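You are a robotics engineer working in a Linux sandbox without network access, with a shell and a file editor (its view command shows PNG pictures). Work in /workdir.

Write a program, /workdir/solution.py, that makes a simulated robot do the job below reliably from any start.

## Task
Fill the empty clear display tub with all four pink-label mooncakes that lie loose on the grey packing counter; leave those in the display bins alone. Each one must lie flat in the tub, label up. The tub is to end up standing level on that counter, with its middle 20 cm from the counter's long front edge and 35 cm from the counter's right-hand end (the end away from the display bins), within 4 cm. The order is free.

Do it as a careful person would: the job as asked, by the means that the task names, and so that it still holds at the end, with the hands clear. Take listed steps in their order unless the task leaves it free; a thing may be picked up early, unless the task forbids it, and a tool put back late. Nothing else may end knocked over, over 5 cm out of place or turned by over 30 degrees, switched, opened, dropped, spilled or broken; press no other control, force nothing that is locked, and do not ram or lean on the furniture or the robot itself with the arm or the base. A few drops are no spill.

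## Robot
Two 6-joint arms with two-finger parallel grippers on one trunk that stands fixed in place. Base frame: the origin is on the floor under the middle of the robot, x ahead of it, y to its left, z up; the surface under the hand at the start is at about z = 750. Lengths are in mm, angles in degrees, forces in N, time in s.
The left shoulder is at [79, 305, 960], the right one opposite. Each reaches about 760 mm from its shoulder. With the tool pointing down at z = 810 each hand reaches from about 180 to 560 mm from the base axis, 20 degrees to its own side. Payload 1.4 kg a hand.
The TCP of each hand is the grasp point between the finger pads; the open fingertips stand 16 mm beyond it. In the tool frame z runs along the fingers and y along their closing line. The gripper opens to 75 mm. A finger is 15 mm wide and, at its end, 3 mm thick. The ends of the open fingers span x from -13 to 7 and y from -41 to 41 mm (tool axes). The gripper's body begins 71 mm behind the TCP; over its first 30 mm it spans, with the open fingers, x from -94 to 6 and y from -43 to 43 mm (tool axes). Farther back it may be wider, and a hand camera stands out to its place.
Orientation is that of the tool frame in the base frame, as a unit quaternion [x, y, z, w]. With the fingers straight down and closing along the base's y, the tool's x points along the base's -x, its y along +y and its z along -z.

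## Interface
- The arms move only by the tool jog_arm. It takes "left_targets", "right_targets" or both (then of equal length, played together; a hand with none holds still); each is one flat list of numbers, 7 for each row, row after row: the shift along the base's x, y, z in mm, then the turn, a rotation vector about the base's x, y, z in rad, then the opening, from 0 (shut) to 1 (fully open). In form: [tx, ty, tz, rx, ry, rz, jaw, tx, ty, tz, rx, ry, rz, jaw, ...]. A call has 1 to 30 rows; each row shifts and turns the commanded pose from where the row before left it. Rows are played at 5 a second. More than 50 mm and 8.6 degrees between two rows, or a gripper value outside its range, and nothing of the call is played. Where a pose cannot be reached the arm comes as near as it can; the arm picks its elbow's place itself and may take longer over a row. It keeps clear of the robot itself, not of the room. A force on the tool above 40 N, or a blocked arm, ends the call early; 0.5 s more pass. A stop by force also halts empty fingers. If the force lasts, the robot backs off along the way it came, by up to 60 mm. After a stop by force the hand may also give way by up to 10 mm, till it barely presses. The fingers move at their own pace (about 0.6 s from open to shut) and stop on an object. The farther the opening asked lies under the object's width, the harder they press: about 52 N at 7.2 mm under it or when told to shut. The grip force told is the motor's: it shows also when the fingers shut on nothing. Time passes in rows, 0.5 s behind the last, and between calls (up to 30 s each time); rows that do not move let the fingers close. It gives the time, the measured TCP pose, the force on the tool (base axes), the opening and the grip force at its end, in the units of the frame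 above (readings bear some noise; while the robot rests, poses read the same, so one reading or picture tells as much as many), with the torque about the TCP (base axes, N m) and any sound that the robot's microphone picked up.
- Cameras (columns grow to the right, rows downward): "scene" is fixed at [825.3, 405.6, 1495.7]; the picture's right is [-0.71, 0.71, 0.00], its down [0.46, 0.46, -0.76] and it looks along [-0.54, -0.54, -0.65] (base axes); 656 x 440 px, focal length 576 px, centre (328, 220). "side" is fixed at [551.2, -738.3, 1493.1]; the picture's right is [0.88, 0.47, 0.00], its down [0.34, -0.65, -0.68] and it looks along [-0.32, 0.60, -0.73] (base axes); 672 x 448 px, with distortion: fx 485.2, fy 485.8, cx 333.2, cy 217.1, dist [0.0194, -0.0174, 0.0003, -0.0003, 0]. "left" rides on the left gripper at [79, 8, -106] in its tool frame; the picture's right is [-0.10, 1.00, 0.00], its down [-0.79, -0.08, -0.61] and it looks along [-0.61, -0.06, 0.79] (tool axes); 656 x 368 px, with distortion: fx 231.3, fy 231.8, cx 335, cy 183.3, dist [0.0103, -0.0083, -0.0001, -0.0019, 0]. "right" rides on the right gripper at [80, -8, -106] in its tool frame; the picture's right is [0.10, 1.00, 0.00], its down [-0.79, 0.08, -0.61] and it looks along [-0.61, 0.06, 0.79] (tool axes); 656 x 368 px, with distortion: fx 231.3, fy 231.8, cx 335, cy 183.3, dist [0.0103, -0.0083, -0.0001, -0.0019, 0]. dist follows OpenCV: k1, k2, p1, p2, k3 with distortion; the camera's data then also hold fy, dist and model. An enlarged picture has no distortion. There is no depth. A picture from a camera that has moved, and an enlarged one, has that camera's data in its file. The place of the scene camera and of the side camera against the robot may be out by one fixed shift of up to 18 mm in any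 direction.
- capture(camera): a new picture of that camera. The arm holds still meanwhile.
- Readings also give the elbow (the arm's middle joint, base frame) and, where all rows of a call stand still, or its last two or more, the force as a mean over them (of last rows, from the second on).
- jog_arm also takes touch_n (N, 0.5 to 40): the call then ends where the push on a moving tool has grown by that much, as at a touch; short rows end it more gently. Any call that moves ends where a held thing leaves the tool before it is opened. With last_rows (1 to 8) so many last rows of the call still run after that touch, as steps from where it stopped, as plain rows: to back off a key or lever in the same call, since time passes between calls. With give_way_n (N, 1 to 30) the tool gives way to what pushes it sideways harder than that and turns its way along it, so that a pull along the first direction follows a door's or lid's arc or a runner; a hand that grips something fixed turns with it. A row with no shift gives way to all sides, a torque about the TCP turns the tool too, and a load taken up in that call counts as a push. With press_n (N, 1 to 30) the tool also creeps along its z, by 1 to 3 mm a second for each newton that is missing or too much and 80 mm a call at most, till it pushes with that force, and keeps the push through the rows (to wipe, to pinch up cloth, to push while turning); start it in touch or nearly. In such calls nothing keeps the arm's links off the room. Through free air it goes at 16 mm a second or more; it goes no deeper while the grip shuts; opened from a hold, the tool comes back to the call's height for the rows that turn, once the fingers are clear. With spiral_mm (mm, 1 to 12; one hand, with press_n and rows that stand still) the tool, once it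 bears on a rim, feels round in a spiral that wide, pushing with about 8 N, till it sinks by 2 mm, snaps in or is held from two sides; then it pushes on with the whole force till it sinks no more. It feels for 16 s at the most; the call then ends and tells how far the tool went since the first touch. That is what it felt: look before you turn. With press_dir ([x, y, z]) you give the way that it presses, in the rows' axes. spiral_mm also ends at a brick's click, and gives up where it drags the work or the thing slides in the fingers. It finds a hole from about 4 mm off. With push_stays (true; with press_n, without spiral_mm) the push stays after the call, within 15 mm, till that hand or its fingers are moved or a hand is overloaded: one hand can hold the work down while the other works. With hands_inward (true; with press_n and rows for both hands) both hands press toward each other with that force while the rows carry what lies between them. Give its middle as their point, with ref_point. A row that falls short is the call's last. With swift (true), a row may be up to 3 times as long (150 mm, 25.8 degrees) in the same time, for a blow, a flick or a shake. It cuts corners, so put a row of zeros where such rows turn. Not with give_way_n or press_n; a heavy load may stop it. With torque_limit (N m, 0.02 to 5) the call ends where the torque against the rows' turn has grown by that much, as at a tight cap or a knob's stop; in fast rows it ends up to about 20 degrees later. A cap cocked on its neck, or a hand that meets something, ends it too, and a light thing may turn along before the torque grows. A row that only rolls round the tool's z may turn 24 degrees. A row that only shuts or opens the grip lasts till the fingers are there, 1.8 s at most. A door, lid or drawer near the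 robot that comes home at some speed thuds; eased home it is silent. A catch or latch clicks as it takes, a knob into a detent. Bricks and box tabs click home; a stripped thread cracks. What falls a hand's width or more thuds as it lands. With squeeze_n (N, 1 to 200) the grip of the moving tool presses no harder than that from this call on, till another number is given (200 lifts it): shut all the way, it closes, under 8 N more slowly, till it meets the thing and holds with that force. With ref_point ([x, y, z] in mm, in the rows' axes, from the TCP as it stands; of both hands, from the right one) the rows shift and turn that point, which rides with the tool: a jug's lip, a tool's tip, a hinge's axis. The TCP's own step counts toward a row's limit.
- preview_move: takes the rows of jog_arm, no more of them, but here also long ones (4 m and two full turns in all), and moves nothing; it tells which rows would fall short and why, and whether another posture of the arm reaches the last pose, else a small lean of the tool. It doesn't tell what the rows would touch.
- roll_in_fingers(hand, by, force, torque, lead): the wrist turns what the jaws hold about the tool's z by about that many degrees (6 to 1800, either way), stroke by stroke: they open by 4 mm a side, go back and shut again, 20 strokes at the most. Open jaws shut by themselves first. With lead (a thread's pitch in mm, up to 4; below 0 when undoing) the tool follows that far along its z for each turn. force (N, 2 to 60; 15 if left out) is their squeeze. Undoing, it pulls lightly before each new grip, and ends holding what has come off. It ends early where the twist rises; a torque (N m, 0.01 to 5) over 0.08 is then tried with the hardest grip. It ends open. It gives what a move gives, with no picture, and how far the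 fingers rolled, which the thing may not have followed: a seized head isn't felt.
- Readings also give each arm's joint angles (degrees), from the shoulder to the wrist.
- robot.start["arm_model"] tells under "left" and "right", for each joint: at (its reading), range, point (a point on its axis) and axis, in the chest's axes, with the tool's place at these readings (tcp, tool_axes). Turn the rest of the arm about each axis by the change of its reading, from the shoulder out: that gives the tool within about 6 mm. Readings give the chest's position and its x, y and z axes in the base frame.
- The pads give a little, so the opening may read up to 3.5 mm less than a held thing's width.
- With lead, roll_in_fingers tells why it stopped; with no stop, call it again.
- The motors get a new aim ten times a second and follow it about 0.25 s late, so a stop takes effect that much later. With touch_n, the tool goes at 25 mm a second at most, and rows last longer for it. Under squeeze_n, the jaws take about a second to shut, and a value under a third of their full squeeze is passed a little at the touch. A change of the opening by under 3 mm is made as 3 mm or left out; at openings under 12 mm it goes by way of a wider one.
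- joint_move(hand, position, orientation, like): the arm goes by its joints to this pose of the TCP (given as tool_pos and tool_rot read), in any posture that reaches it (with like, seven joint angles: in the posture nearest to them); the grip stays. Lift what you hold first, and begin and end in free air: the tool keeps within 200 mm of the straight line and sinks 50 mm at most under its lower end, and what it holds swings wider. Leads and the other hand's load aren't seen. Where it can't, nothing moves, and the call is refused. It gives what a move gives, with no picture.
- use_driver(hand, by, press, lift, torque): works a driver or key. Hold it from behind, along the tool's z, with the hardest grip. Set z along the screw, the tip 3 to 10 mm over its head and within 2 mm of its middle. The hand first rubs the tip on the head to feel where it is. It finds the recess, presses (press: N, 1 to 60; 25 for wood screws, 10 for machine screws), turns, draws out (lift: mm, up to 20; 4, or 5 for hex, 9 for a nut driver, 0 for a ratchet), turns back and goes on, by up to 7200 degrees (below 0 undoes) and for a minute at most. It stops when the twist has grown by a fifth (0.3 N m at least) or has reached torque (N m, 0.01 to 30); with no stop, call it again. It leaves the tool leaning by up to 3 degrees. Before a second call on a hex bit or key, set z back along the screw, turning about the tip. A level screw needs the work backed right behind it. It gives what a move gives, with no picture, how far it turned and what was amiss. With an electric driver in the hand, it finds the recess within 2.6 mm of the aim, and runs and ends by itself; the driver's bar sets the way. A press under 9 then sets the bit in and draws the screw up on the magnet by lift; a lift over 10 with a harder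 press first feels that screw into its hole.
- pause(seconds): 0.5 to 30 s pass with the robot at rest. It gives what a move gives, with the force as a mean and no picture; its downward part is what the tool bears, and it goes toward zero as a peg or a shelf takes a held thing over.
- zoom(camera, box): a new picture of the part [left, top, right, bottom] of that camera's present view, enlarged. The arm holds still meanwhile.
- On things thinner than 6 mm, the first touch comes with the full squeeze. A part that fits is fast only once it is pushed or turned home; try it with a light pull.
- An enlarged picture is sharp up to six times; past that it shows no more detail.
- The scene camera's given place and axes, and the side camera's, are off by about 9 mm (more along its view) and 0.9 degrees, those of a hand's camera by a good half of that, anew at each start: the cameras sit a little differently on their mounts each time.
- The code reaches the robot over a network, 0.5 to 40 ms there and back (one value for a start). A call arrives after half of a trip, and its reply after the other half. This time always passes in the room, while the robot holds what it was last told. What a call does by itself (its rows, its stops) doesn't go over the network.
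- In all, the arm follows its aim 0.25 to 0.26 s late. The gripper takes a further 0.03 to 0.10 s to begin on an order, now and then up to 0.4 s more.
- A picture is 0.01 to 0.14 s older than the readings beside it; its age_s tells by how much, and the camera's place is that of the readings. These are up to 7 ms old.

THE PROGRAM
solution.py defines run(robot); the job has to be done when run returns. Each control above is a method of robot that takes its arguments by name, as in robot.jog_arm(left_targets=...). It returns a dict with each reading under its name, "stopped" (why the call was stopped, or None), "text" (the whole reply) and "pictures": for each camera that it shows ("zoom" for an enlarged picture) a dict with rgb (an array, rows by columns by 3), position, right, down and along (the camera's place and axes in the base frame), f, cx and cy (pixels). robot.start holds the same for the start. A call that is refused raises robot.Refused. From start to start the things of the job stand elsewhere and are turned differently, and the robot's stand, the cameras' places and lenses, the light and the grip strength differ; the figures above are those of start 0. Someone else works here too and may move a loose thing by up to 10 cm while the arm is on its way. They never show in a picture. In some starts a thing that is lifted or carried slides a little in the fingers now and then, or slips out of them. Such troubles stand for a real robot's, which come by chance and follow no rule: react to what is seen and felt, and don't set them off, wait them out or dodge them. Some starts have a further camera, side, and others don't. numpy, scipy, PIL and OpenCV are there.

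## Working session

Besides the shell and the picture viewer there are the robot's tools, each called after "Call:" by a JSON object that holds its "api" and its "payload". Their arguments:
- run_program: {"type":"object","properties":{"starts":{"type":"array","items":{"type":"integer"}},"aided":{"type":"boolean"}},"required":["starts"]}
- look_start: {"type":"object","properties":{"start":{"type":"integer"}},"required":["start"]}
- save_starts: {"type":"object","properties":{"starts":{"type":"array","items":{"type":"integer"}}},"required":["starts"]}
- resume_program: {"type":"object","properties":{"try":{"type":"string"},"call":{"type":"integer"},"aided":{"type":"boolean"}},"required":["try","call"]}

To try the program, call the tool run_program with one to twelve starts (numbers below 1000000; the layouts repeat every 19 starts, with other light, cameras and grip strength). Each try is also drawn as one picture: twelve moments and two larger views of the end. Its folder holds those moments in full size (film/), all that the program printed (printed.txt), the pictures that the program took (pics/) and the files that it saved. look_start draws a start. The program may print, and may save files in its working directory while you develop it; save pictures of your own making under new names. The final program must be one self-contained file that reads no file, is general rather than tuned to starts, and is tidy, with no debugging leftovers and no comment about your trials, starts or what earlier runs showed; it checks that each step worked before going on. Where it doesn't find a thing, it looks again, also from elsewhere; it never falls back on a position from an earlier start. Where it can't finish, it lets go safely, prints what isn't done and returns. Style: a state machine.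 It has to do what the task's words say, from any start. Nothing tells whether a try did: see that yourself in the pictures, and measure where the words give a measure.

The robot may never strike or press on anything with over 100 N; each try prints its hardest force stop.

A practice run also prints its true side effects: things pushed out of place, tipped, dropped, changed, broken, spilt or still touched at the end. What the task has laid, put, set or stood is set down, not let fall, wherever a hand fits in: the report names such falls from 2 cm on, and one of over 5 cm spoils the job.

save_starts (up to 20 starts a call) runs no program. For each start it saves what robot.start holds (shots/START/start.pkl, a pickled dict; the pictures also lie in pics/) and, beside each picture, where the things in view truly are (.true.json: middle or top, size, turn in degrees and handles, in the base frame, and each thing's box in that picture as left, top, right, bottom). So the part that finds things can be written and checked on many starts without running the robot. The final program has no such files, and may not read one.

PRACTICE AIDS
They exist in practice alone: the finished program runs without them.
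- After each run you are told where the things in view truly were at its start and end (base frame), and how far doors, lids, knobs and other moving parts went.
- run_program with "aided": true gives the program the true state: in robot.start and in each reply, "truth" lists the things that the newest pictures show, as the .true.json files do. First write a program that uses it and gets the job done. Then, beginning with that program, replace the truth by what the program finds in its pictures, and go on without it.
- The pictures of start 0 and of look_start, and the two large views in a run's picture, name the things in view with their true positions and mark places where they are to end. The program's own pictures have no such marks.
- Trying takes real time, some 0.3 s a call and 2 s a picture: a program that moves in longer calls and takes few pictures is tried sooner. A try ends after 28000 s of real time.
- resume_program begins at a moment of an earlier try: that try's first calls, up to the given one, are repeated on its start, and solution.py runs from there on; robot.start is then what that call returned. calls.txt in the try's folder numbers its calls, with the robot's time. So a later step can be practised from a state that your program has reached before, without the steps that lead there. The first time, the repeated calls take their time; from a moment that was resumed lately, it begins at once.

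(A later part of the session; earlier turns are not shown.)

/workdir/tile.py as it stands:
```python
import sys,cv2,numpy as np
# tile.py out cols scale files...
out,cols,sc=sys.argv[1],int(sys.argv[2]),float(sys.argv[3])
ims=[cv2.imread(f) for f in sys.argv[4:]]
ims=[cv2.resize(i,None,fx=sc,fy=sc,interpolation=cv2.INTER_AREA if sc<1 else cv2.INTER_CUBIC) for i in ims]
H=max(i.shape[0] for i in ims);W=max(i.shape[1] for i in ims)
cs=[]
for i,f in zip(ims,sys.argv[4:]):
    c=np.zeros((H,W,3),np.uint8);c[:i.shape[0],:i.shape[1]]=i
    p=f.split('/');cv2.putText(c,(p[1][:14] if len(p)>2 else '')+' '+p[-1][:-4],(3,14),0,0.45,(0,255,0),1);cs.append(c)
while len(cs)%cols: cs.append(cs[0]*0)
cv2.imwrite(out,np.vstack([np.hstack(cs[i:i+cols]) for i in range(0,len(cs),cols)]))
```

```bash
cd /workdir && cat dev/p1_vision.py
```

```text
# ---------------------------------------------------------------- pictures

class View:
    """A picture with its camera.  A hand's camera errs by a turn about the TCP (pivot)."""

    def __init__(self, picture, pivot=None):
        self.rgb = picture["rgb"]
        self.size = np.array(self.rgb.shape[1::-1])
        self.place = np.array(picture["position"], float)
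        axes = np.array([picture["right"], picture["down"], picture["along"]], float)
        self.axes = Rotation.from_matrix(axes).as_matrix()
        self.focal = np.array([picture["f"], picture.get("fy", picture["f"])])
        self.centre = np.array([picture["cx"], picture["cy"]]) - 0.5
        self.dist = np.array(picture.get("dist", np.zeros(5)), float)
        self.on_hand = pivot is not None
        self.pivot = np.array(pivot, float) if self.on_hand else self.place.copy()
        self.tilt_doubt, self.height_doubt = (3.5, 5.0) if self.on_hand else (0.7, 10.0)
        self._classify_colours()

    def _classify_colours(self):
        image = self.rgb.astype(np.float32)
        hsv = cv2.cvtColor(image, cv2.COLOR_RGB2HSV)
        pale = (hsv[..., 1] < 0.35) & (hsv[..., 2] >= np.median(hsv[..., 2]))
        self.balanced = image / np.median(image[pale], axis=0)
        hue, sat, self.value = cv2.split(cv2.cvtColor(self.balanced, cv2.COLOR_RGB2HSV))
        hue = wrap(hue)
        self.pink = (hue > -58) & (hue < -13) & (sat > 0.28) & (self.value > 0.45)
        self.crust = (hue > 14) & (hue < 40) & (sat > 0.38) & (self.value > 0.3)
        self.warm = (hue > -58) & (hue < 40) & (sat > 0.36) & (self.value > 0.2) | self.pink
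        dark = ((self.value < 0.47) & (sat < 0.36) | (self.value < 0.2)).astype(np.uint8)
        dark = cv2.morphologyEx(dark, cv2.MORPH_OPEN, np.ones((5, 5), np.uint8))
        self.robot = grow(dark, 3)
        labels = cv2.connectedComponents(dark)[1]
        self.own_hand = grow(np.isin(labels, labels[-1][dark[-1] > 0]), 5)
        self.own_hand[:int(0.35 * len(dark))] = False

    def corrected(self, turn=(0, 0, 0), shift=(0, 0, 0)):
        """The same picture with the camera turned about its pivot and shifted."""
        view = copy.copy(self)
        rotation = turn3(turn)
        view.place = self.pivot + rotation @ (self.place - self.pivot) + shift
        view.pivot = self.pivot + shift
        view.axes = self.axes @ rotation.T
        return view

    def project(self, points):
        v = (np.asarray(points, float) - self.place) @ self.axes.T
        x, y = (v[..., i] / np.maximum(v[..., 2], 1.0) for i in (0, 1))
        k1, k2, p1, p2, _ = self.dist
        r2 = np.minimum(x * x + y * y, 4.0)
        gain = 1 + k1 * r2 + k2 * r2 * r2
        xy = np.clip(x * y, -2.0, 2.0)
        bent = np.stack([x * gain + 2 * p1 * xy + p2 * (r2 + 2 * np.minimum(x * x, 4.0)),
                         y * gain + 2 * p2 * xy + p1 * (r2 + 2 * np.minimum(y * y, 4.0))], -1)
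        return bent * self.focal + self.centre

    def sights(self, pixels):
        """Lines of sight in the camera's axes, scaled to depth 1."""
        flat = (np.asarray(pixels, float).reshape(-1, 1, 2) - self.centre) / self.focal
        flat = cv2.undistortPoints(flat, np.eye(3), self.dist).reshape(-1, 2)
        return at_height(flat, 1.0)

    def meet(self, sights, z):
        """Where lines of sight meet the level z; very far off for those that do not."""
        rays = sights @ self.axes
        return self.place[:2] + rays[:, :2] * ((self.place[2] - z) / np.maximum(-rays[:, 2:], 1e-3))

    def shows(self, pixels, margin=2):
        return np.all((pixels >= margin) & (pixels <= self.size - 1 - margin), axis=-1)

    def sample(self, image, pixels):
        index = np.clip(np.rint(pixels), 0, self.size - 1).astype(int)
        return image[index[..., 1], index[..., 0]]


def remap(image, pixels):
    pixels = np.asarray(pixels, np.float32)
    return cv2.remap(image, pixels[..., 0], pixels[..., 1], cv2.INTER_LINEAR,
                     borderMode=cv2.BORDER_REPLICATE)


def grow(mask, radius):
    kernel = cv2.getStructuringElement(cv2.MORPH_ELLIPSE, (2 * radius + 1,) * 2)
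    return cv2.dilate(mask.astype(np.uint8), kernel) > 0


def blobs(mask, least):
    """The pixels (column, row) of each connected patch of at least that many."""
    count, labels, stats, _ = cv2.connectedComponentsWithStats(mask.astype(np.uint8))
    return [np.argwhere(labels == i)[:, ::-1] for i in range(1, count) if stats[i, 4] >= least]


# ---------------------------------------------------------------- finding the tub

def bright_lines(view):
    """Pixels on the crests of thin pale lines, with the lines' direction and contrast."""
    grey = view.balanced.min(2)
    grid = np.dstack(np.meshgrid(*map(np.arange, view.size))).astype(np.float32)
    found = []
    for sigma in (1.0, 2.0, 4.0) if view.on_hand else (1.0,):
        smooth = cv2.GaussianBlur(grey, (0, 0), sigma)
        wide = cv2.GaussianBlur(grey, (0, 0), 1.4 * sigma)
        xx, xy, yy = (cv2.Sobel(wide, cv2.CV_32F, 2 - i, i) for i in range(3))
        angle = 0.5 * np.arctan2(2 * xy, xx - yy)
        along = np.dstack([np.cos(angle), np.sin(angle)])
        across = np.dstack([-along[..., 1], along[..., 0]])
        before, after = remap(smooth, grid - across), remap(smooth, grid + across)
        flank = np.maximum(*(remap(smooth, grid + k * sigma * across) for k in (-3, 3)))
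        contrast = (smooth - flank) / np.maximum(smooth, 0.5)
        crest = (smooth > before) & (smooth >= after) & (contrast > 0.025) & (smooth > 0.55)
        crest &= ~grow(view.warm, 1)
        offset = 0.5 * (after - before)[crest] / (2 * smooth - before - after)[crest]
        found.append((grid[crest] + offset[:, None] * across[crest], along[crest], contrast[crest]))
    return [np.concatenate(part) for part in zip(*found)]


def rim_samples():
    """Points along the rim's straight parts, their directions and their side's number."""
    points, tangents, sides = [], [], []
    for side, (axis, sign) in enumerate([(0, 1), (0, -1), (1, 1), (1, -1)]):
        for s in np.arange(-RIM_HALF[axis] + 10, RIM_HALF[axis] - 9, 6.0):
            points.append(np.roll([s, sign * RIM_HALF[1 - axis]], axis))
            tangents.append(np.roll([1.0, 0.0], axis))
            sides.append(side)
    return np.array(points), np.array(tangents), np.array(sides)


RIM_POINTS, RIM_TANGENTS, RIM_SIDES = rim_samples()


def rim_guesses(view, lines, centre, span, yaws):
    """The best few (x, y, yaw, camera tilt x, camera tilt y, camera height) of a coarse search."""
    pixels, along, contrast = lines
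    starts, ends = view.sights(pixels), view.sights(pixels + along)
    weight = np.minimum(contrast / 0.08, 1.0).astype(np.float32)
    order = np.argsort(weight)
    starts, ends, weight = starts[order], ends[order], weight[order]
    cell = 5.0
    half = int((span + 220) / cell)
    steps = np.rint(RIM_HALF / cell).astype(int)
    tilts = np.arange(-6.0, 6.1, 2.0) if view.on_hand else [0.0]
    guesses = []
    for tilt in [(a, b) for a in tilts for b in tilts]:
        tilted = view.corrected((*tilt, 0))
        points = tilted.meet(starts, RIM_Z)
        delta = tilted.meet(ends, RIM_Z) - points
        direction = np.degrees(np.arctan2(delta[:, 1], delta[:, 0]))
        for yaw in yaws:
            frame = Frame(centre, yaw)
            index = np.rint(frame.local(points) / cell).astype(int) + half
            inside = np.all((index >= 0) & (index <= 2 * half), axis=1)
            score = 0
            for axis in (0, 1):
                use = inside & (np.abs(wrap(direction - yaw - 90 * axis, 180)) < 14)
                votes = np.zeros((2 * half + 1,) * 2, np.float32)
                votes[index[use, axis], index[use, 1 - axis]] = weight[use]
                votes = cv2.dilate(votes, np.ones((2, 3), np.uint8))
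                votes = cv2.boxFilter(votes, -1, (1, 2 * int(steps[axis]) + 1), normalize=False)
                votes = np.roll(votes, steps[1 - axis], 1) + np.roll(votes, -steps[1 - axis], 1)
                score = score + (votes.T if axis else votes)
            edge = int(steps[0])
            score = score[edge:-edge, edge:-edge]
            best = np.array(np.unravel_index(np.argmax(score), score.shape))
            xy = frame.world((best + edge - half) * cell)
            guesses.append((score.max() - 0.1 * np.dot(tilt, tilt), np.r_[xy, yaw, tilt, 0.0]))
    guesses.sort(key=lambda guess: -guess[0])
    chosen = []
    for _, guess in guesses:
        if all(distance(guess, other) > 20 or abs(wrap(guess[2] - other[2], 180)) > 8
               for other in chosen):
            chosen.append(guess)
            if len(chosen) == 5:
                break
    return chosen


def fit_rim(view, lines, tree, state):
    """Pull a guess onto the lines; gives its score, the length seen of each side and the state."""
    pixels, along, contrast = lines
    doubt = np.array([view.tilt_doubt, view.tilt_doubt, view.height_doubt])
    hidden = grow(view.warm, 2) | view.robot

    def drawn(x, offset=0.0):
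        points = Frame(x[:2], x[2]).world(RIM_POINTS + offset * RIM_TANGENTS)
        return view.corrected((x[3], x[4], 0), (0, 0, x[5])).project(at_height(points, RIM_Z))

    for gate in (12.0, 7.0, 4.0, 2.5, 1.5):
        model = drawn(state)
        tangent = drawn(state, 1.0) - model
        scale = np.linalg.norm(tangent, axis=1) + 1e-9
        tangent /= scale[:, None]
        normal = tangent[:, ::-1] * [1, -1]
        reach = gate * np.clip(scale, 0.7, 2.0)
        _, near = tree.query(model, 16)
        gap = pixels[near] - model[:, None]
        off = np.abs(np.einsum("nkc,nc->nk", gap, normal))
        fits = ((np.abs(np.einsum("nkc,nc->nk", along[near], tangent)) > 0.95)
                & (off < reach[:, None]) & (np.linalg.norm(gap, axis=2) < reach[:, None] + 1.5))
        merit = fits * np.minimum(contrast[near] / 0.08, 1.0) * (1 - 0.5 * off / reach[:, None])
        matched = (merit.max(1) > 0) & view.shows(model)
        if matched.sum() < 15:
            return -np.inf, np.zeros(4), state
        target = pixels[near[np.arange(len(near)), merit.argmax(1)]][matched]
        weight = 0.7 * merit.max(1)[matched] / np.clip(scale[matched], 1.0, 2.0)

        def misfit(x):
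            error = np.sum((drawn(x)[matched] - target) * normal[matched], axis=1) * weight
            return np.r_[np.sign(error) * np.sqrt(2 * np.hypot(1, error) - 2), x[3:] / doubt]

        state = least_squares(misfit, state, x_scale=[3, 3, 1, 1, 1, 3], max_nfev=12).x
    missing = view.shows(model, 6) & ~matched & ~view.sample(hidden, model)
    score = merit.max(1)[matched].sum() - 0.5 * missing.sum() - 0.5 * np.sum((state[3:] / doubt) ** 2)
    return score, 6.0 * np.bincount(RIM_SIDES[matched], minlength=4), state


@dataclass
class TubSight:
    tub: Frame
    view: View          # with the camera's tilt and height corrected by the rim
    tilt: np.ndarray    # that correction
    sides: np.ndarray   # the length seen of each side
    score: float


def find_tub(view, expected=None):
    """Find the tub by its pale rim: near the expected frame if one is given, else anywhere."""
    lines = bright_lines(view)
    if len(lines[0]) < 50:
        return None
    if expected is None:
        guesses = rim_guesses(view, lines, np.array([450.0, -50.0]), 520, np.arange(0, 180, 3.0))
    else:
        guesses = rim_guesses(view, lines, expected.xy, 110, expected.yaw + np.arange(-12, 13, 3.0))
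    tree = cKDTree(lines[0])
    score, sides, state = max((fit_rim(view, lines, tree, guess) for guess in guesses),
                              key=lambda fit: fit[0])
    if score < 25 or min(sides[:2].max(), sides[2:].max()) < 50:
        return None
    corrected = view.corrected((state[3], state[4], 0), (0, 0, state[5]))
    return TubSight(Frame(state[:2], state[2]), corrected, state[3:5], sides, score)


# ---------------------------------------------------------------- finding the cakes

@dataclass
class Cake(Frame):
    """A mooncake; yaw points from its middle to its label."""
    base: float = TOP       # height of its underside
    label: float = 1.0      # share of the label that shows
    misfit: float = 0.0     # how far its outline is from that of a cake lying flat
    doubt: float = 0.0      # how far its place may be off
    whole: bool = True      # nothing hides a part of it


COMPASS = np.array([turn2(a)[:, 0] for a in np.arange(0, 360, 15.0)])
SQUARE = np.array([[1, 1], [1, -1], [-1, -1], [-1, 1]])


def cake_outline(cake, with_label=True):
    """Points whose hull is the coloured part of a cake."""
    ring = cake.xy + CAKE_RADIUS * COMPASS
    parts = [at_height(ring, cake.base + 4), at_height(ring, cake.base + CAKE_HEIGHT - 4)]
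    if with_label:
        corners = cake.world(SQUARE * (LABEL_HALF - 0.7) + [LABEL_SHIFT, 0])
        parts.append(at_height(corners, cake.base + CAKE_HEIGHT - 1))
    return np.concatenate(parts)


def plan_shape(view, pixels, z):
    """Middle, area, long direction and slenderness of a patch's hull laid onto a level."""
    hull = cv2.convexHull(np.asarray(pixels, np.int32))[:, 0]
    plan = view.meet(view.sights((hull[:, None] + 0.4 * SQUARE).reshape(-1, 2)), z)
    origin = plan.mean(0)
    m = cv2.moments(cv2.convexHull((plan - origin).astype(np.float32)))
    area = max(m["m00"], 1e-6)
    spread = np.array([m["mu20"] - m["mu02"], 2 * m["mu11"]])
    return (origin + np.array([m["m10"], m["m01"]]) / area, area, heading(spread) / 2,
            np.linalg.norm(spread) / max(m["mu20"] + m["mu02"], 1e-6))


def fit_cake(view, pixels, base, leeway):
    """Fit a lying cake to the outline of a patch; None if the patch is something else."""
    ray = view.sights(pixels.mean(0))[0] @ view.axes
    depth = (base + 13 - view.place[2]) / min(ray[2], -0.1)
    cake = Cake((view.place + depth * ray)[:2], 0.0, base, label=0.0)
    scale = view.focal[0] / max(depth, 40.0)
    reach = pixels @ COMPASS.T
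    extent, tips = reach.max(0), pixels[reach.argmax(0)]
    free = view.shows(tips) & ~view.sample(view.robot, tips)
    label = pixels[view.sample(view.pink, pixels)]
    labelled = len(label) >= max(8, 0.02 * len(pixels))
    if free.sum() < 11 or scale < 0.25:
        return None

    def misfit(x):
        outline = view.project(cake_outline(Cake(x[:2], cake.yaw, x[2]), labelled))
        error = ((outline @ COMPASS.T).max(0) - extent - x[3])[free]
        return np.r_[error / (0.6 + 0.6 * scale), (x[2] - base) / leeway, (x[3] - 0.6) / 0.8]

    for _ in range(2):
        if labelled:
            middle, area, direction, slender = plan_shape(view, label, cake.base + CAKE_HEIGHT - 1)
            cake.label = area / (4 * LABEL_HALF.prod())
            cake.yaw = heading(middle - cake.xy)
            if slender > 0.4 and 0.6 < cake.label < 1.5:
                cake.yaw += wrap(direction + 90 - cake.yaw, 180)
        fit = least_squares(misfit, np.r_[cake.xy, cake.base, 0.6], f_scale=2.0, loss="soft_l1")
        cake.xy, cake.base = fit.x[:2], fit.x[2]
    cake.misfit = float(np.sqrt(np.sum(fit.fun ** 2) / free.sum()))
    cake.whole = bool(free.sum() > 20)
    cake.doubt = (1 + cake.misfit) * np.linalg.norm(ray) / max(-ray[2], 0.3) / scale
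    cake.doubt *= 1 if cake.whole else 2
    return cake if cake.misfit < (4.0 if labelled else 1.6) else None


def split_patch(view, patch, base):
    """Share a patch out among its labels, as cakes close together can run into one."""
    alone = np.zeros(view.pink.shape, bool)
    alone[patch[:, 1], patch[:, 0]] = True
    plan = view.meet(view.sights(patch), base + 15)
    seeds = []
    for label in blobs(grow(alone & view.pink, 1), 20):
        middle, area, _, _ = plan_shape(view, label, base + CAKE_HEIGHT)
        if area > 2 * LABEL_HALF.prod() and all(distance(middle, seed) > 38 for seed in seeds):
            seeds.append(middle)
    if len(seeds) < 2:
        return [patch]
    for _ in range(6):
        owner = cKDTree(seeds).query(plan)[1]
        seeds = [plan[owner == i].mean(0) for i in np.unique(owner)]
    return [patch[owner == i] for i in np.unique(owner)]


def find_cakes(view, base=TOP, leeway=2.0):
    """All that looks like a mooncake whose underside is within about leeway of that height."""
    mask = grow(view.pink | view.crust, 2) & view.warm
    mask = cv2.morphologyEx(mask.astype(np.uint8), cv2.MORPH_OPEN, np.ones((3, 3), np.uint8)) > 0
    mask = grow(mask, 1) & view.warm
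    cakes = []
    for patch in blobs(grow(mask, 2), 80):
        patch = patch[view.sample(mask, patch)]
        crust, pink = (view.sample(colour, patch).mean() for colour in (view.crust, view.pink))
        if crust > 0.15 and crust + pink > 0.7:
            cakes += [fit_cake(view, part, base, leeway) for part in split_patch(view, patch, base)]
    return [cake for cake in cakes if cake is not None]


# ---------------------------------------------------------------- the fingers, the counter

def camera_shift(views, position, rotation, opening):
    """How a hand's camera sits off its given place (tool axes), by where its fingertips show.

    The views are from different places; the last one is of the given pose of the tool.
    """
    view = views[-1]
    tips = position + np.array([[7.0, side * (opening / 2 + 1.3), 16.0] for side in (-1, 1)]) @ rotation.T
    light = cv2.GaussianBlur(np.max([v.value for v in views], axis=0), (0, 0), 0.7)
    seen = []
    for column, row in np.rint(view.project(tips)).astype(int):
        window = light[row - 35:row + 50, column - 35:column + 35]
        level = 0.65 * np.percentile(window, 5) + 0.35 * np.percentile(window, 70)
        fingers = [b for b in blobs(window < level, 40) if b[:, 1].max() == len(window) - 1]
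        if not fingers:
            return None
        finger = max(fingers, key=len)
        top = finger[:, 1].min()
        if top < 2:
            return None
        seen.append([column - 35 + finger[finger[:, 1] <= top + 2, 0].mean(), row - 35 + top - 1.0])
    fit = least_squares(lambda x: (view.corrected(shift=x).project(tips) - seen).ravel(), np.zeros(3))
    return fit.x @ rotation if np.abs(fit.fun).max() < 3 and np.abs(fit.x).max() < 25 else None


def plan_picture(view, points):
    """What the view shows at points of the counter's top: colours, and which are not hidden."""
    pixels = view.project(at_height(points, TOP))
    shown = view.shows(pixels)
    if view.on_hand:
        shown &= ~view.sample(view.own_hand, pixels)
    return remap(cv2.GaussianBlur(view.balanced, (0, 0), 0.8), pixels), shown


def tint(colours, reference):
    """How far colours differ from a reference, brightness aside."""
    ratio = np.log(np.maximum(colours, 0.02) / reference)
    return ratio.max(-1) - ratio.min(-1)


def find_counter(view, tub):
    """The counter's front edge and right-hand end, from its black front strip.

    Gives a frame on the front edge, x into the counter and y along the edge to the left,
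    and whether its origin is the corner; None if the strip does not show.
    """
    xs, ys = np.arange(-450, 0, 2.0), np.arange(-1000, 500, 3.0)
    ring, shown = plan_picture(view, tub.world(np.arange(20, 220, 10)[:, None, None] * COMPASS))
    if shown.sum() < 20:
        return None
    reference = np.median(ring[shown], axis=0)

    def strip_marks(frame):
        colours, shown = plan_picture(view, frame.world(np.dstack(np.meshgrid(xs, ys))))
        light = colours.mean(2) / reference.mean()
        top = (light > 0.55) & (tint(colours, reference) < 0.14) & shown
        marks = (light < 0.5 * np.roll(light, -7, 1)) & shown & np.roll(top, -7, 1) & np.roll(top, -11, 1)
        return marks, light, shown

    def best_line(yaws):
        counts = [strip_marks(Frame(tub.xy, yaw))[0].sum(0) for yaw in yaws]
        counts = cv2.blur(np.array(counts, np.float32), (5, 1))
        row, column = np.unravel_index(np.argmax(counts), counts.shape)
        return yaws[row], column

    yaw, _ = best_line(np.arange(-14, 14.1, 2.0))
    yaw, column = best_line(yaw + np.arange(-1.5, 1.6, 0.25))
    marks, light, shown = strip_marks(Frame(tub.xy, yaw))
    if not 6 <= column < len(xs) - 16:
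        return None
    on_strip = marks[:, column - 2:column + 3].any(1)
    if on_strip.sum() < 45:
        return None
    profile = np.median(light[on_strip, column:column + 12], axis=0)
    inner = np.interp((profile[0] + profile[-1]) / 2, np.maximum.accumulate(profile), xs[column:column + 12])
    runs = np.flatnonzero(np.convolve(on_strip, np.ones(6), "valid") == 6)
    if not len(runs):
        return None
    end = runs[0]
    beyond = slice(max(end - 12, 0), max(end - 2, 0))
    is_corner = bool(end > 12 and shown[beyond, column:column + 12].all()
                     and np.median(light[beyond, column]) > 0.35)
    return Frame(Frame(tub.xy, yaw).world([inner - STRIP, ys[end] - 1.5]), yaw), is_corner
```

View /workdir/start0/pics/000_scene.png

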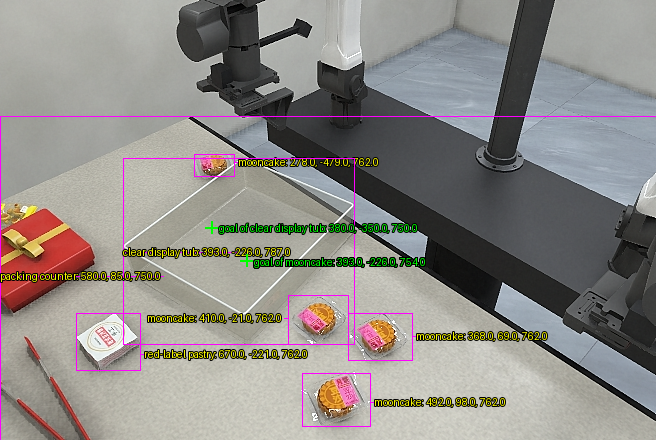

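```bash
cd /workdir && cat summ.py && python3 summ.py | head -70 && cat dev/t_vis.py && cat dev/kin0.py | head -80
```

```text
import pickle,json,sys,numpy as np,os
for s in sorted(map(int,os.listdir('shots'))):
    d=pickle.load(open(f'shots/{s}/start.pkl','rb'))
    T={}
    for c in d['pictures']:
        t=json.load(open(f'shots/{s}/pics/000_{c}.true.json'))
        for th in t['things']:
            T[(th['name'],tuple(th.get('centre',th.get('top'))))]=th
    print('==',s,list(d['pictures']),d['left_tool_pos'],d['right_tool_pos'],d['chest position'],d['pictures']['scene']['position'],d['pictures']['scene']['f'],d['pictures']['scene']['rgb'].shape,d['pictures']['left']['f'],d['pictures']['left']['rgb'].shape)
    for k in sorted(T):
        th=T[k]
        if 'button' in k[0] or (k[0]=='clear display tub' and 'top' in th): continue
        print('   ',k,th.get('size'),th.get('yaw'),th.get('tilt'))
== 0 ['scene', 'right', 'left', 'side'] [310.8, 373.8, 980.9] [283.6, -273.5, 980.9] [0.0, 0.1, 959.9] [ 825.3  405.6 1495.7] 575.8 (440, 656, 3) 231.3 (368, 656, 3)
    ('clear display tub', (393.0, -226.0, 787.0)) [310.0, 265.0, 75.0] 11.0 0
    ('mooncake', (278.0, -479.0, 762.0)) [84.0, 61.0, 25.0] -26.0 0
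    ('mooncake', (368.0, 69.0, 762.0)) [84.0, 61.0, 25.0] -13.0 0
    ('mooncake', (410.0, -21.0, 762.0)) [84.0, 61.0, 25.0] 0.0 0
    ('mooncake', (492.0, 98.0, 762.0)) [84.0, 61.0, 25.0] 156.0 0
    ('packing counter', (580.0, 85.0, 750.0)) [1550.0, 760.0] -90.0 None
    ('red-label pastry', (670.0, -221.0, 762.0)) [68.0, 68.0, 24.0] -90.0 0
    ('shop scale', (670.0, 475.0, 960.0)) [320.0, 360.0, 420.0] -90.0 0
== 1 ['scene', 'right', 'left', 'side'] [274.3, -8.9, 982.8] [305.8, -370.1, 980.9] [-0.1, 0.0, 959.9] [ 778.3  149.3 1621.6] 412.7 (440, 656, 3) 231.3 (368, 656, 3)
    ('clear display tub', (431.0, -238.0, 787.0)) [310.0, 265.0, 75.0] -12.0 0
    ('mooncake', (277.0, -563.0, 762.0)) [84.0, 61.0, 25.0] -7.0 0
    ('mooncake', (402.0, 100.0, 762.0)) [84.0, 61.0, 25.0] -161.0 0
    ('mooncake', (518.0, -14.0, 762.0)) [84.0, 61.0, 25.0] 12.0 0
    ('mooncake', (653.0, 25.0, 762.0)) [84.0, 61.0, 25.0] 128.0 0
    ('packing counter', (630.0, 85.0, 750.0)) [1550.0, 760.0] -90.0 None
== 2 ['scene', 'right', 'left', 'side'] [276.8, 448.1, 980.0] [306.8, -128.4, 981.5] [-0.1, 0.2, 960.0] [ 867.6 -376.8 1674.1] 526.8 (440, 656, 3) 231.3 (368, 656, 3)
    ('clear display tub', (371.0, -94.0, 787.0)) [310.0, 265.0, 75.0] -88.0 0
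    ('mooncake', (363.0, 265.0, 762.0)) [84.0, 61.0, 25.0] -104.0 0
    ('mooncake', (407.0, -417.0, 762.0)) [84.0, 61.0, 25.0] -177.0 0
    ('mooncake', (475.0, 192.0, 762.0)) [84.0, 61.0, 25.0] 15.0 0
    ('mooncake', (736.0, 137.0, 762.0)) [84.0, 61.0, 25.0] -45.0 0
    ('packing counter', (630.0, 185.0, 750.0)) [1550.0, 760.0] -90.0 None
== 3 ['scene', 'right', 'left', 'side'] [323.5, 225.4, 980.9] [265.9, -57.5, 982.1] [0.1, 0.1, 960.0] [ 766.   483.7 1610.5] 486.6 (440, 656, 3) 231.3 (368, 656, 3)
    ('clear display tub', (458.0, 2.0, 787.0)) [310.0, 265.0, 75.0] 83.0 0
    ('mooncake', (281.0, -327.0, 762.0)) [84.0, 61.0, 25.0] -76.0 0
    ('mooncake', (283.0, 387.0, 762.0)) [84.0, 61.0, 25.0] 149.0 0
    ('mooncake', (391.0, 270.0, 762.0)) [84.0, 61.0, 25.0] -173.0 0
    ('mooncake', (571.0, 277.0, 762.0)) [84.0, 61.0, 25.0] -155.0 0
    ('packing counter', (630.0, 135.0, 750.0)) [1550.0, 760.0] -90.0 None
== 4 ['scene', 'right', 'left', 'side'] [295.0, 150.6, 981.1] [306.7, -128.3, 981.8] [0.0, -0.1, 960.1] [ 861.1  189.6 1573.1] 524.3 (440, 656, 3) 231.3 (368, 656, 3)
    ('clear display tub', (485.0, -94.0, 787.0)) [310.0, 265.0, 75.0] 175.0 0
    ('mooncake', (303.0, 290.0, 762.0)) [84.0, 61.0, 25.0] -93.0 0
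    ('mooncake', (350.0, -293.0, 762.0)) [84.0, 61.0, 25.0] -18.0 0
    ('mooncake', (417.0, 307.0, 762.0)) [84.0, 61.0, 25.0] 132.0 0
    ('mooncake', (566.0, 203.0, 762.0)) [84.0, 61.0, 25.0] 105.0 0
    ('packing counter', (630.0, 85.0, 750.0)) [1550.0, 760.0] -90.0 None
== 5 ['scene', 'right', 'left', 'side'] [260.5, 87.4, 1015.0] [353.4, -246.2, 981.2] [-0.3, 0.0, 960.0] [ 809.2  321.3 1530.8] 480.5 (440, 656, 3) 231.3 (368, 656, 3)
    ('clear display tub', (410.0, -129.0, 787.0)) [310.0, 265.0, 75.0] 11.0 0
    ('mooncake', (266.0, 151.0, 762.0)) [84.0, 61.0, 25.0] 177.0 0
    ('mooncake', (329.0, -364.0, 762.0)) [84.0, 61.0, 25.0] 170.0 0
    ('mooncake', (466.0, 224.0, 762.0)) [84.0, 61.0, 25.0] 57.0 0
    ('mooncake', (579.0, 237.0, 762.0)) [84.0, 61.0, 25.0] 109.0 0
    ('packing counter', (630.0, 135.0, 750.0)) [1550.0, 760.0] -90.0 None
== 6 ['scene', 'right', 'left', 'side'] [267.4, 58.8, 1012.2] [327.9, -218.9, 981.4] [-0.0, 0.3, 960.0] [ 922.7 -255.7 1587.2] 502.3 (440, 656, 3) 231.3 (368, 656, 3)
    ('clear display tub', (439.0, -181.0, 787.0)) [310.0, 265.0, 75.0] -1.0 0
    ('mooncake', (368.0, 17.0, 762.0)) [84.0, 61.0, 25.0] 176.0 0
    ('mooncake', (410.0, -489.0, 762.0)) [84.0, 61.0, 25.0] 12.0 0
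    ('mooncake', (491.0, 139.0, 762.0)) [84.0, 61.0, 25.0] -54.0 0
    ('mooncake', (684.0, 83.0, 762.0)) [84.0, 61.0, 25.0] 38.0 0
    ('packing counter', (680.0, 135.0, 750.0)) [1550.0, 760.0] -90.0 None
== 7 ['scene', 'right', 'left', 'side'] [339.9, 200.1, 981.6] [261.9, -76.0, 981.8] [-0.1, 0.1, 960.1] [ 847.9 -469.8 1466.5] 541.2 (440, 656, 3) 231.3 (368, 656, 3)
    ('clear display tub', (476.0, -32.0, 787.0)) [310.0, 265.0, 75.0] 7.0 0
    ('mooncake', (390.0, 196.0, 762.0)) [84.0, 61.0, 25.0] -2.0 0
    ('mooncake', (461.0, -255.0, 762.0)) [84.0, 61.0, 25.0] -52.0 0
    ('mooncake', (496.0, 231.0, 762.0)) [84.0, 61.0, 25.0] -117.0 0
    ('mooncake', (672.0, 319.0, 762.0)) [84.0, 61.0, 25.0] -143.0 0
    ('packing counter', (680.0, 185.0, 750.0)) [1550.0, 760.0] -90.0 None
== 8 ['scene', 'right', 'left', 'side'] [266.3, 462.1, 1025.0] [311.3, -116.8, 981.5] [-0.1, 0.1, 959.9] [ 877.   405.3 1644.3] 485.7 (440, 656, 3) 231.3 (368, 656, 3)
    ('clear display tub', (459.0, -53.0, 787.0)) [310.0, 265.0, 75.0] 8.0 0
    ('mooncake', (349.0, -399.0, 762.0)) [84.0, 61.0, 25.0] 118.0 0
    ('mooncake', (404.0, 267.0, 762.0)) [84.0, 61.0, 25.0] 69.0 0
    ('mooncake', (540.0, 187.0, 762.0)) [84.0, 61.0, 25.0] -68.0 0
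    ('mooncake', (659.0, 255.0, 762.0)) [84.0, 61.0, 25.0] 115.0 0
    ('packing counter', (680.0, 185.0, 750.0)) [1550.0, 760.0] -90.0 None
== 9 ['scene', 'right', 'left', 'side'] [265.8, 58.3, 981.1] [320.9, -227.8, 981.2] [0.1, 0.1, 960.1] [ 871.   136.3 1703.4] 419.1 (440, 656, 3) 231.3 (368, 656, 3)
    ('clear display tub', (354.0, -154.0, 787.0)) [310.0, 265.0, 75.0] 87.0 0
    ('mooncake', (299.0, 170.0, 762.0)) [84.0, 61.0, 25.0] 134.0 0
    ('mooncake', (324.0, -546.0, 762.0)) [84.0, 61.0, 25.0] -76.0 0
    ('mooncake', (462.0, 208.0, 762.0)) [84.0, 61.0, 25.0] 159.0 0
import sys,pickle,json,time
import numpy as np
src=''.join(open(f'dev/{f}.py').read() for f in('p0_head','p1_vision')); exec(src)
np.set_printoptions(precision=1,suppress=True,linewidth=200)
E={c:[] for c in('scene','side','right','left')};SH={h:[] for h in HANDS};CO=[]
for s in map(int,sys.argv[1:]):
    d=pickle.load(open(f'shots/{s}/start.pkl','rb'))
    th=[t for c in d['pictures'] for t in json.load(open(f'shots/{s}/pics/000_{c}.true.json'))['things']]
    T=[Frame(np.array(t['centre'][:2]),t['yaw']) for t in th if t['name']=='clear display tub' and 'centre' in t][0]
    top=[np.array(t['top'][:2])-[400,785] for t in th if t['name']=='packing counter'][0]
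    K={tuple(t['centre']):t['yaw'] for t in th if t['name']=='mooncake'}
    exp=None;o=f'{s}'
    for c in ('scene','side','right','left'):
        if c not in d['pictures']: continue
        v=View(d['pictures'][c],d[c+'_tool_pos'] if c in HANDS else None)
        if c in HANDS:
            R=Rotation.from_quat(d[c+'_tool_rot']).as_matrix()
            sh=camera_shift([v],np.array(d[c+'_tool_pos']),R,d[c+'_width'])
            if sh is None: o+=' NOTIP'
            else: SH[c].append(sh); v.place=v.place+R@sh
        r=find_tub(v,exp if c in HANDS else None)
        if r is None: print(s,c,'NONE'); continue
        if c=='scene': exp=r.tub
        dy=wrap(r.tub.yaw-T.yaw,180)
        F=Frame(r.tub.xy,T.yaw+dy)
        ks=find_cakes(r.view);o+=f' |{c[:2]} n{len(ks)}'
        for k in ks:
            p=T.world(F.local(k.xy)); q=min(K,key=lambda q:distance(p,q))
            E[c].append([distance(p,q),abs(wrap(k.yaw-dy-K[q])),k.base-750,k.label,k.misfit,k.doubt])
            if distance(p,q)>25: o+=f' BAD{np.array(E[c][-1])}'
        co=find_counter(r.view,r.tub)
        if co is None: o+=' -'
        else:
            e=T.world(F.local(co[0].xy))-top; a=co[0].yaw-dy
            if co[1]: o+=f' C{e}'; CO.append(e)
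            else: o+=f' e{e[0]+np.tan(np.radians(a))*(e[1]+top[1]-T.xy[1]):.0f}'
    print(o)
for c in E: a=np.array(E[c]); print(c,len(a),np.median(a,0),np.percentile(a,90,0))
for h in SH: print(h,np.mean(SH[h],0),np.std(SH[h],0))
print(np.median(CO,0),np.std(CO,0))
import pickle,numpy as np
from scipy.spatial.transform import Rotation as R
np.set_printoptions(precision=3,suppress=True,linewidth=200)
for s in (0,5):
  d=pickle.load(open(f'shots/{s}/start.pkl','rb'))
  for h in('left','right'):
    m=d['arm_model'][h]
    P=np.array(m['point']);A=np.array(m['axis']);tcp=np.array(m['tcp']);T=np.array(m['tool_axes']).T
    q0=np.array([0,0,0,0,0,90,0.])
    for i in range(7):
        if not A[i].any(): continue
        r=R.from_rotvec(A[i]/np.linalg.norm(A[i])*np.radians(q0[i]-m['at'][i])).as_matrix()
        o=P[i].copy()
        P[i+1:]=(P[i+1:]-o)@r.T+o;A[i+1:]=A[i+1:]@r.T;tcp=r@(tcp-o)+o;T=r@T
    print(h);print(np.c_[P,A]);print(tcp);print(T.T)Exception ignored on flushing sys.stdout:
BrokenPipeError: [Errno 32] Broken pipe
```

```bash
cd /workdir && python3 dev/kin0.py | head -26; python3 - <<'E'
import pickle,numpy as np
d=pickle.load(open('shots/0/start.pkl','rb'))
print(d.keys()); m=d['arm_model']['left']; print(m.keys()); print(m['range'],m['at'])
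L=pickle.load(open('runs/008_start2/log.pkl','rb'))
for t,r in L:
    if 'left_tool_pos' in r: print(t,r['clock'],r['left_tool_pos'],r['left_joint angles'],r['stopped'],r['left_width'])
    else: print(t,list(r.get('pictures',{})))
print(L[1][1]['text'])
E
cat runs/008_start2/printed.txt | cut -c1-220
```

```text
left
[[ 60.    300.    -40.9     0.      0.     -1.   ]
 [ 79.961 299.944   0.      0.      1.      0.   ]
 [ 79.961 299.944   0.      0.      0.      0.   ]
 [ 80.009 300.015 264.001   0.      1.     -0.   ]
 [ 20.031 299.958 509.008   0.      1.      0.   ]
 [-19.501 300.045 583.022  -1.      0.      0.   ]
 [ 20.071 299.995 618.31   -0.      0.     -1.   ]]
[ 64.088 300.007 749.31 ]
[[ 1. -0.  0.]
 [ 0.  1.  0.]
 [ 0. -0.  1.]]
right
[[  60.    -300.     -40.9      0.       0.       1.   ]
 [  79.99  -299.992    0.       0.       1.       0.   ]
 [  79.99  -299.992    0.       0.       0.       0.   ]
 [  80.019 -299.95   264.025    0.       1.       0.   ]
 [  20.09  -300.009  509.043    0.       1.      -0.   ]
 [ -19.354 -300.052  583.012    1.      -0.      -0.   ]
 [  20.153 -299.979  618.345    0.       0.       1.   ]]
[  64.089 -300.025  749.302]
[[ 1. -0. -0.]
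 [ 0.  1. -0.]
 [ 0.  0.  1.]]
left
[[ 60.    300.    -40.9     0.      0.     -1.   ]
dict_keys(['stopped', 'text', 'clock', 'left_tool_pos', 'left_tool_rot', 'left_contact_force', 'left_moment', 'left_width', 'left_gripper_force', 'left_joint angles', 'left_elbow', 'right_tool_pos', 'right_tool_rot', 'right_contact_force', 'right_moment', 'right_width', 'right_gripper_force', 'right_joint angles', 'right_elbow', 'chest position', 'chest axes', 'pictures', 'arm_model'])
dict_keys(['at', 'range', 'point', 'axis', 'slides', 'tcp', 'tool_axes'])
[[-148.0, 173.0], [-88.0, 118.0], [0.0, 0.0], [2.0, 175.0], [-88.0, 88.0], [2.0, 178.0], [-118.0, 118.0]] [-13.78, 6.87, 0.0, 97.09, 76.02, 90.61, -13.41]
start 0.0 [276.8, 448.1, 980.0] [-29.3, 5.8, 0.0, 98.5, 75.4, 90.6, -29.1] None 75.1
 3.1 [276.8, 448.0, 980.0] [-29.3, 5.8, 0.0, 98.5, 75.4, 90.6, -29.1] None 75.1
zoom ['zoom']
zoom ['zoom']
zoom ['zoom']
zoom ['zoom']
zoom ['zoom']
zoom ['zoom']
 5.8 [444.5, 207.3, 961.0] [13.4, 18.6, 0.0, 87.0, 54.8, 89.6, -0.3] None 75.1
 8.2 [660.1, 157.6, 864.2] [13.3, 49.9, 0.0, 71.7, 8.7, 90.0, 0.0] None 75.1
 ['left']
 9.3 [712.3, 143.7, 822.7] [13.5, 68.4, 0.0, 46.2, 14.9, 90.0, 0.1] None 75.1
 ['left']
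 10.4 [731.6, 139.0, 805.5] [13.5, 80.7, 0.0, 25.6, 23.0, 90.0, 0.1] None 75.1
 ['left']
 11.6 [727.6, 139.4, 795.8] [13.5, 80.9, 0.0, 26.7, 23.0, 90.0, 0.1] stopped in row 3 (left hand): the force on the tool changed by as much as was asked; the commanded pose now lies on the row's line, as far along as the tool got 75.1
 ['left']
zoom ['zoom']
shut 17.6 [728.8, 139.1, 800.9] [13.5, 81.2, 0.0, 25.1, 24.0, 90.0, 0.0] None 0.0
 ['left']
 20.3 [630.5, 163.2, 802.3] [13.5, 50.0, 0.0, 86.5, -5.5, 90.0, -0.1] None 0.0
 ['left']
 21.4 [628.5, 163.3, 827.8] [13.5, 46.7, 0.0, 86.0, -1.4, 90.0, -0.1] None 0.0
 ['left']
 22.7 [633.9, 161.4, 812.5] [13.6, 49.0, 0.0, 86.7, -6.2, 90.0, 0.0] None 0.0
 ['left']
 24.3 [633.9, 162.1, 813.0] [13.5, 49.0, 0.0, 86.7, -6.1, 90.0, 0.0] None 74.8
 25.2 [629.5, 164.1, 854.9] [13.4, 44.0, 0.0, 84.3, 2.6, 90.0, -0.1] None 74.8
 ['left']
clock: 3.1
left_tool_pos: [276.8, 448.0, 980.0]
left_tool_rot: [-0.002, 1.0, 0.006, 0.0]
left_contact_force: [-0.9, 0.4, -0.3]
left_moment: [0.03, 0.02, -0.02]
left_width: 75.1
left_gripper_force: 0.1
left_joint angles: [-29.3, 5.8, 0.0, 98.5, 75.4, 90.6, -29.1]
left_elbow: [101.0, 322.9, 1223.0]
right_tool_pos: [197.7, -476.5, 978.6]
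right_tool_rot: [0.423, 0.906, 0.0, -0.004]
right_contact_force: [-1.8, 4.0, -3.6]
right_moment: [0.02, 0.07, -0.04]
right_width: 75.1
right_gripper_force: 0.0
right_joint angles: [-51.5, -0.6, 0.0, 105.5, 75.5, 90.2, -1.6]
right_elbow: [70.9, -313.0, 1223.9]
right joints allow a turn about the tool's z of: [130.0, -120.0]
chest position: [-0.1, 0.2, 960.0]
chest axes: [[1.0, 0.0, 0.0], [0.0, 1.0, 0.0], [0.0, 0.0, 1.0]]
 right t 3.1 cmd [ 200. -480.  980.] err [-2.3  3.5 -1.4] rerr [ 0.2  0.4 -0.1] F [-1.8, 4.0, -3.6] w 75.1 0.0 stop None q [-51.5, -0.6, 0.0, 105.5, 75.5, 90.2, -1.6]
 left t 5.8 cmd [448.9 206.2 960. ] err [-4.4  1.1  1. ] rerr [-0.2  0.4 -0.3] F [-8.1, 2.2, -3.3] w 75.1 0.2 stop None q [13.4, 18.6, 0.0, 87.0, 54.8, 89.6, -0.3]
 left t 8.2 cmd [662.7 154.7 860. ] err [-2.6  2.9  4.2] rerr [0.1 0.3 0.1] F [-0.9, 0.0, 1.0] w 75.1 0.1 stop None q [13.3, 49.9, 0.0, 71.7, 8.7, 90.0, 0.0]
 left t 9.3 cmd [711.3 142.9 815. ] err [1.  0.8 7.7] rerr [-0.2 -0.5  0. ] F [-14.4, 2.8, 1.7] w 75.1 0.0 stop None q [13.5, 68.4, 0.0, 46.2, 14.9, 90.0, 0.1]
 left t 10.4 cmd [728.8 138.7 795. ] err [ 2.8  0.3 10.5] rerr [-0.2 -0.7  0. ] F [-6.1, 1.5, 2.2] w 75.1 0.2 stop None q [13.5, 80.7, 0.0, 25.6, 23.0, 90.0, 0.1]
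 left t 11.6 cmd [728.8 138.7 785. ] err [-1.2  0.7 10.8] rerr [0.1 0.5 0.1] F [-3.8, 0.6, -0.2] w 75.1 0.0 stop stopped in row 3 (left hand): the force on the tool changed by as much as was asked; the commanded pose now
clock: 11.6
left_tool_pos: [727.6, 139.4, 795.8]
left_tool_rot: [0.106, 0.902, -0.049, 0.416]
left_contact_force: [-3.8, 0.6, -0.2]
left_moment: [-0.04, -0.03, -0.02]
left_width: 75.1
left_gripper_force: 0.0
left_joint angles: [13.5, 80.9, 0.0, 26.7, 23.0, 90.0, 0.1]
left_elbow: [332.9, 234.0, 1001.9]
right_tool_pos: [197.9, -476.6, 978.9]
right_tool_rot: [0.423, 0.906, -0.001, -0.004]
right_contact_force: [1.2, 0.2, 0.6]
right_moment: [-0.06, -0.02, 0.03]
right_width: 75.1
right_gripper_force: 0.1
right_joint angles: [-51.5, -0.6, 0.0, 105.5, 75.5, 90.3, -1.5]
right_elbow: [71.0, -313.0, 1223.8]
left joints allow a turn about the tool's z of: [120.0, -120.0]
chest position: [-0.1, 0.2, 960.0]
chest axes: [[1.0, 0.0, 0.0], [0.0, 1.0, 0.0], [0.0, 0.0, 1.0]]
stopped in row 3 (left hand): the force on the tool changed by as much as was asked; the commanded pose now lies on the row's line, as far along as the tool got
shut left t 17.6 cmd [728.8 138.7 785. ] err [-0.   0.4 15.9] rerr [0.1 0.2 0. ] F [-3.6, 2.0, 0.0] w 0.0 0.0 stop None q [13.5, 81.2, 0.0, 25.1, 24.0, 90.0, 0.0]
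{'name': 'mooncake', 'centre': [736.0, 137.0, 762.0], 'size': [84.0, 61.0, 25.0], 'yaw': -45.0, 'tilt': 0, 'foot_top_z': [750.0, 775.0]}
 left t 20.3 cmd [631.6 162.2 795. ] err [-1.1  1.   7.3] rerr [0.3 1.  0.1] F [9.2, -2.8, -3.0] w 0.0 0.2 stop None q [13.5, 50.0, 0.0, 86.5, -5.5, 90.0, -0.1]
{'name': 'mooncake', 'centre': [718.0, 145.0, 762.0], 'corners': [[768.0, 147.0, 764.0], [699.0, 191.0, 765.0], [667.0, 143.0, 762.0], [737.0, 98.0, 765.0]], 'top_z': 774.0, 'yaw': -32.6309384740745}
 left t 21.4 cmd [631.6 162.2 825. ] err [-3.1  1.1  2.8] rerr [0.3 1.2 0.1] F [1.1, 0.0, -3.9] w 0.0 0.0 stop None q [13.5, 46.7, 0.0, 86.0, -1.4, 90.0, -0.1]
{'name': 'mooncake', 'centre': [718.0, 145.0, 762.0], 'corners': [[768.0, 147.0, 764.0], [699.0, 191.0, 765.0], [667.0, 143.0, 762.0], [737.0, 98.0, 765.0]], 'top_z': 774.0, 'yaw': -32.6309384740745}
 left t 22.7 cmd [631.6 162.2 790. ] err [ 2.3 -0.8 22.5] rerr [-0.  -0.4 -0.1] F [-3.6, 1.3, 2.9] w 0.0 0.0 stop None q [13.6, 49.0, 0.0, 86.7, -6.2, 90.0, 0.0]
{'name': 'mooncake', 'centre': [718.0, 145.0, 762.0], 'corners': [[768.0, 147.0, 764.0], [699.0, 191.0, 765.0], [667.0, 143.0, 762.0], [737.0, 98.0, 765.0]], 'top_z': 774.0, 'yaw': -32.6309384740745}
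 left t 24.3 cmd [631.6 162.2 790. ] err [ 2.3 -0.1 23. ] rerr [-0.1 -0.4 -0. ] F [0.6, 0.7, 0.4] w 74.8 0.1 stop None q [13.5, 49.0, 0.0, 86.7, -6.1, 90.0, 0.0]
 left t 25.2 cmd [631.6 162.2 850. ] err [-2.1  1.9  4.9] rerr [0.3 0.8 0.1] F [0.7, -0.1, -2.9] w 74.8 0.1 stop None q [13.4, 44.0, 0.0, 84.3, 2.6, 90.0, -0.1]
{'name': 'mooncake', 'centre': [718.0, 145.0, 762.0], 'corners': [[768.0, 147.0, 764.0], [699.0, 191.0, 765.0], [667.0, 143.0, 762.0], [737.0, 98.0, 765.0]], 'top_z': 774.0, 'yaw': -32.6309384740745}
```

```bash
cd /workdir && python3 tile.py tmp/a.png 2 1.0 shots/10/pics/000_scene.png shots/10/pics/000_side.png shots/10/pics/000_left.png shots/16/pics/000_left.png && python3 summ.py | grep -A7 -E "^== (10|11|16|18) " | cut -c1-110
```

```text
== 10 ['scene', 'right', 'left', 'side'] [331.0, 217.5, 981.5] [257.9, -87.5, 1018.3] [-0.0, -0.0, 960.0] [ 80
    ('clear display tub', (341.0, 15.0, 787.0)) [310.0, 265.0, 75.0] 89.0 0
    ('mooncake', (291.0, -234.0, 762.0)) [84.0, 61.0, 25.0] 62.0 0
    ('mooncake', (347.0, 369.0, 762.0)) [84.0, 61.0, 25.0] -62.0 0
    ('mooncake', (490.0, 235.0, 762.0)) [84.0, 61.0, 25.0] 101.0 0
    ('mooncake', (608.0, 248.0, 762.0)) [84.0, 61.0, 25.0] -39.0 0
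    ('packing counter', (580.0, 85.0, 750.0)) [1550.0, 760.0] -90.0 None
    ('red-label pastry', (670.0, 39.0, 762.0)) [68.0, 68.0, 24.0] -90.0 0
== 11 ['scene', 'right', 'left', 'side'] [294.5, 155.6, 981.6] [268.5, -52.8, 1009.5] [0.2, -0.1, 960.1] [ 732
    ('clear display tub', (440.0, 65.0, 787.0)) [310.0, 265.0, 75.0] -90.0 0
    ('mooncake', (366.0, 421.0, 762.0)) [84.0, 61.0, 25.0] 73.0 0
    ('mooncake', (427.0, -184.0, 762.0)) [84.0, 61.0, 25.0] 131.0 0
    ('mooncake', (462.0, 293.0, 762.0)) [84.0, 61.0, 25.0] -18.0 0
    ('mooncake', (636.0, 230.0, 762.0)) [84.0, 61.0, 25.0] -1.0 0
    ('packing counter', (630.0, 135.0, 750.0)) [1550.0, 760.0] -90.0 None
== 12 ['scene', 'right', 'left', 'side'] [270.5, 43.4, 981.8] [293.8, -262.1, 1007.4] [0.2, -0.2, 960.0] [ 870
--
== 16 ['scene', 'right', 'left', 'side'] [257.4, 465.5, 1020.6] [308.7, -124.3, 981.9] [-0.0, -0.2, 960.2] [ 7
    ('clear display tub', (422.0, -27.0, 787.0)) [310.0, 265.0, 75.0] 93.0 0
    ('mooncake', (328.0, -275.0, 762.0)) [84.0, 61.0, 25.0] -169.0 0
    ('mooncake', (427.0, 219.0, 762.0)) [84.0, 61.0, 25.0] 80.0 0
    ('mooncake', (530.0, 300.0, 762.0)) [84.0, 61.0, 25.0] -126.0 0
    ('mooncake', (689.0, 186.0, 762.0)) [84.0, 61.0, 25.0] -97.0 0
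    ('packing counter', (680.0, 135.0, 750.0)) [1550.0, 760.0] -90.0 None
== 17 ['scene', 'right', 'left', 'side'] [269.7, 45.5, 982.2] [326.7, -220.8, 981.5] [-0.1, -0.1, 960.0] [ 810
--
== 18 ['scene', 'right', 'left', 'side'] [304.1, 141.3, 981.8] [313.7, -118.0, 981.9] [-0.1, 0.0, 960.1] [ 754
    ('clear display tub', (343.0, -71.0, 787.0)) [310.0, 265.0, 75.0] 87.0 0
    ('mooncake', (242.0, 206.0, 762.0)) [84.0, 61.0, 25.0] -14.0 0
    ('mooncake', (290.0, -319.0, 762.0)) [84.0, 61.0, 25.0] 155.0 0
    ('mooncake', (370.0, 274.0, 762.0)) [84.0, 61.0, 25.0] -94.0 0
    ('mooncake', (577.0, 259.0, 762.0)) [84.0, 61.0, 25.0] 145.0 0
    ('packing counter', (580.0, 135.0, 750.0)) [1550.0, 760.0] -90.0 None
    ('red-label pastry', (670.0, 38.0, 762.0)) [68.0, 68.0, 24.0] -90.0 0
```

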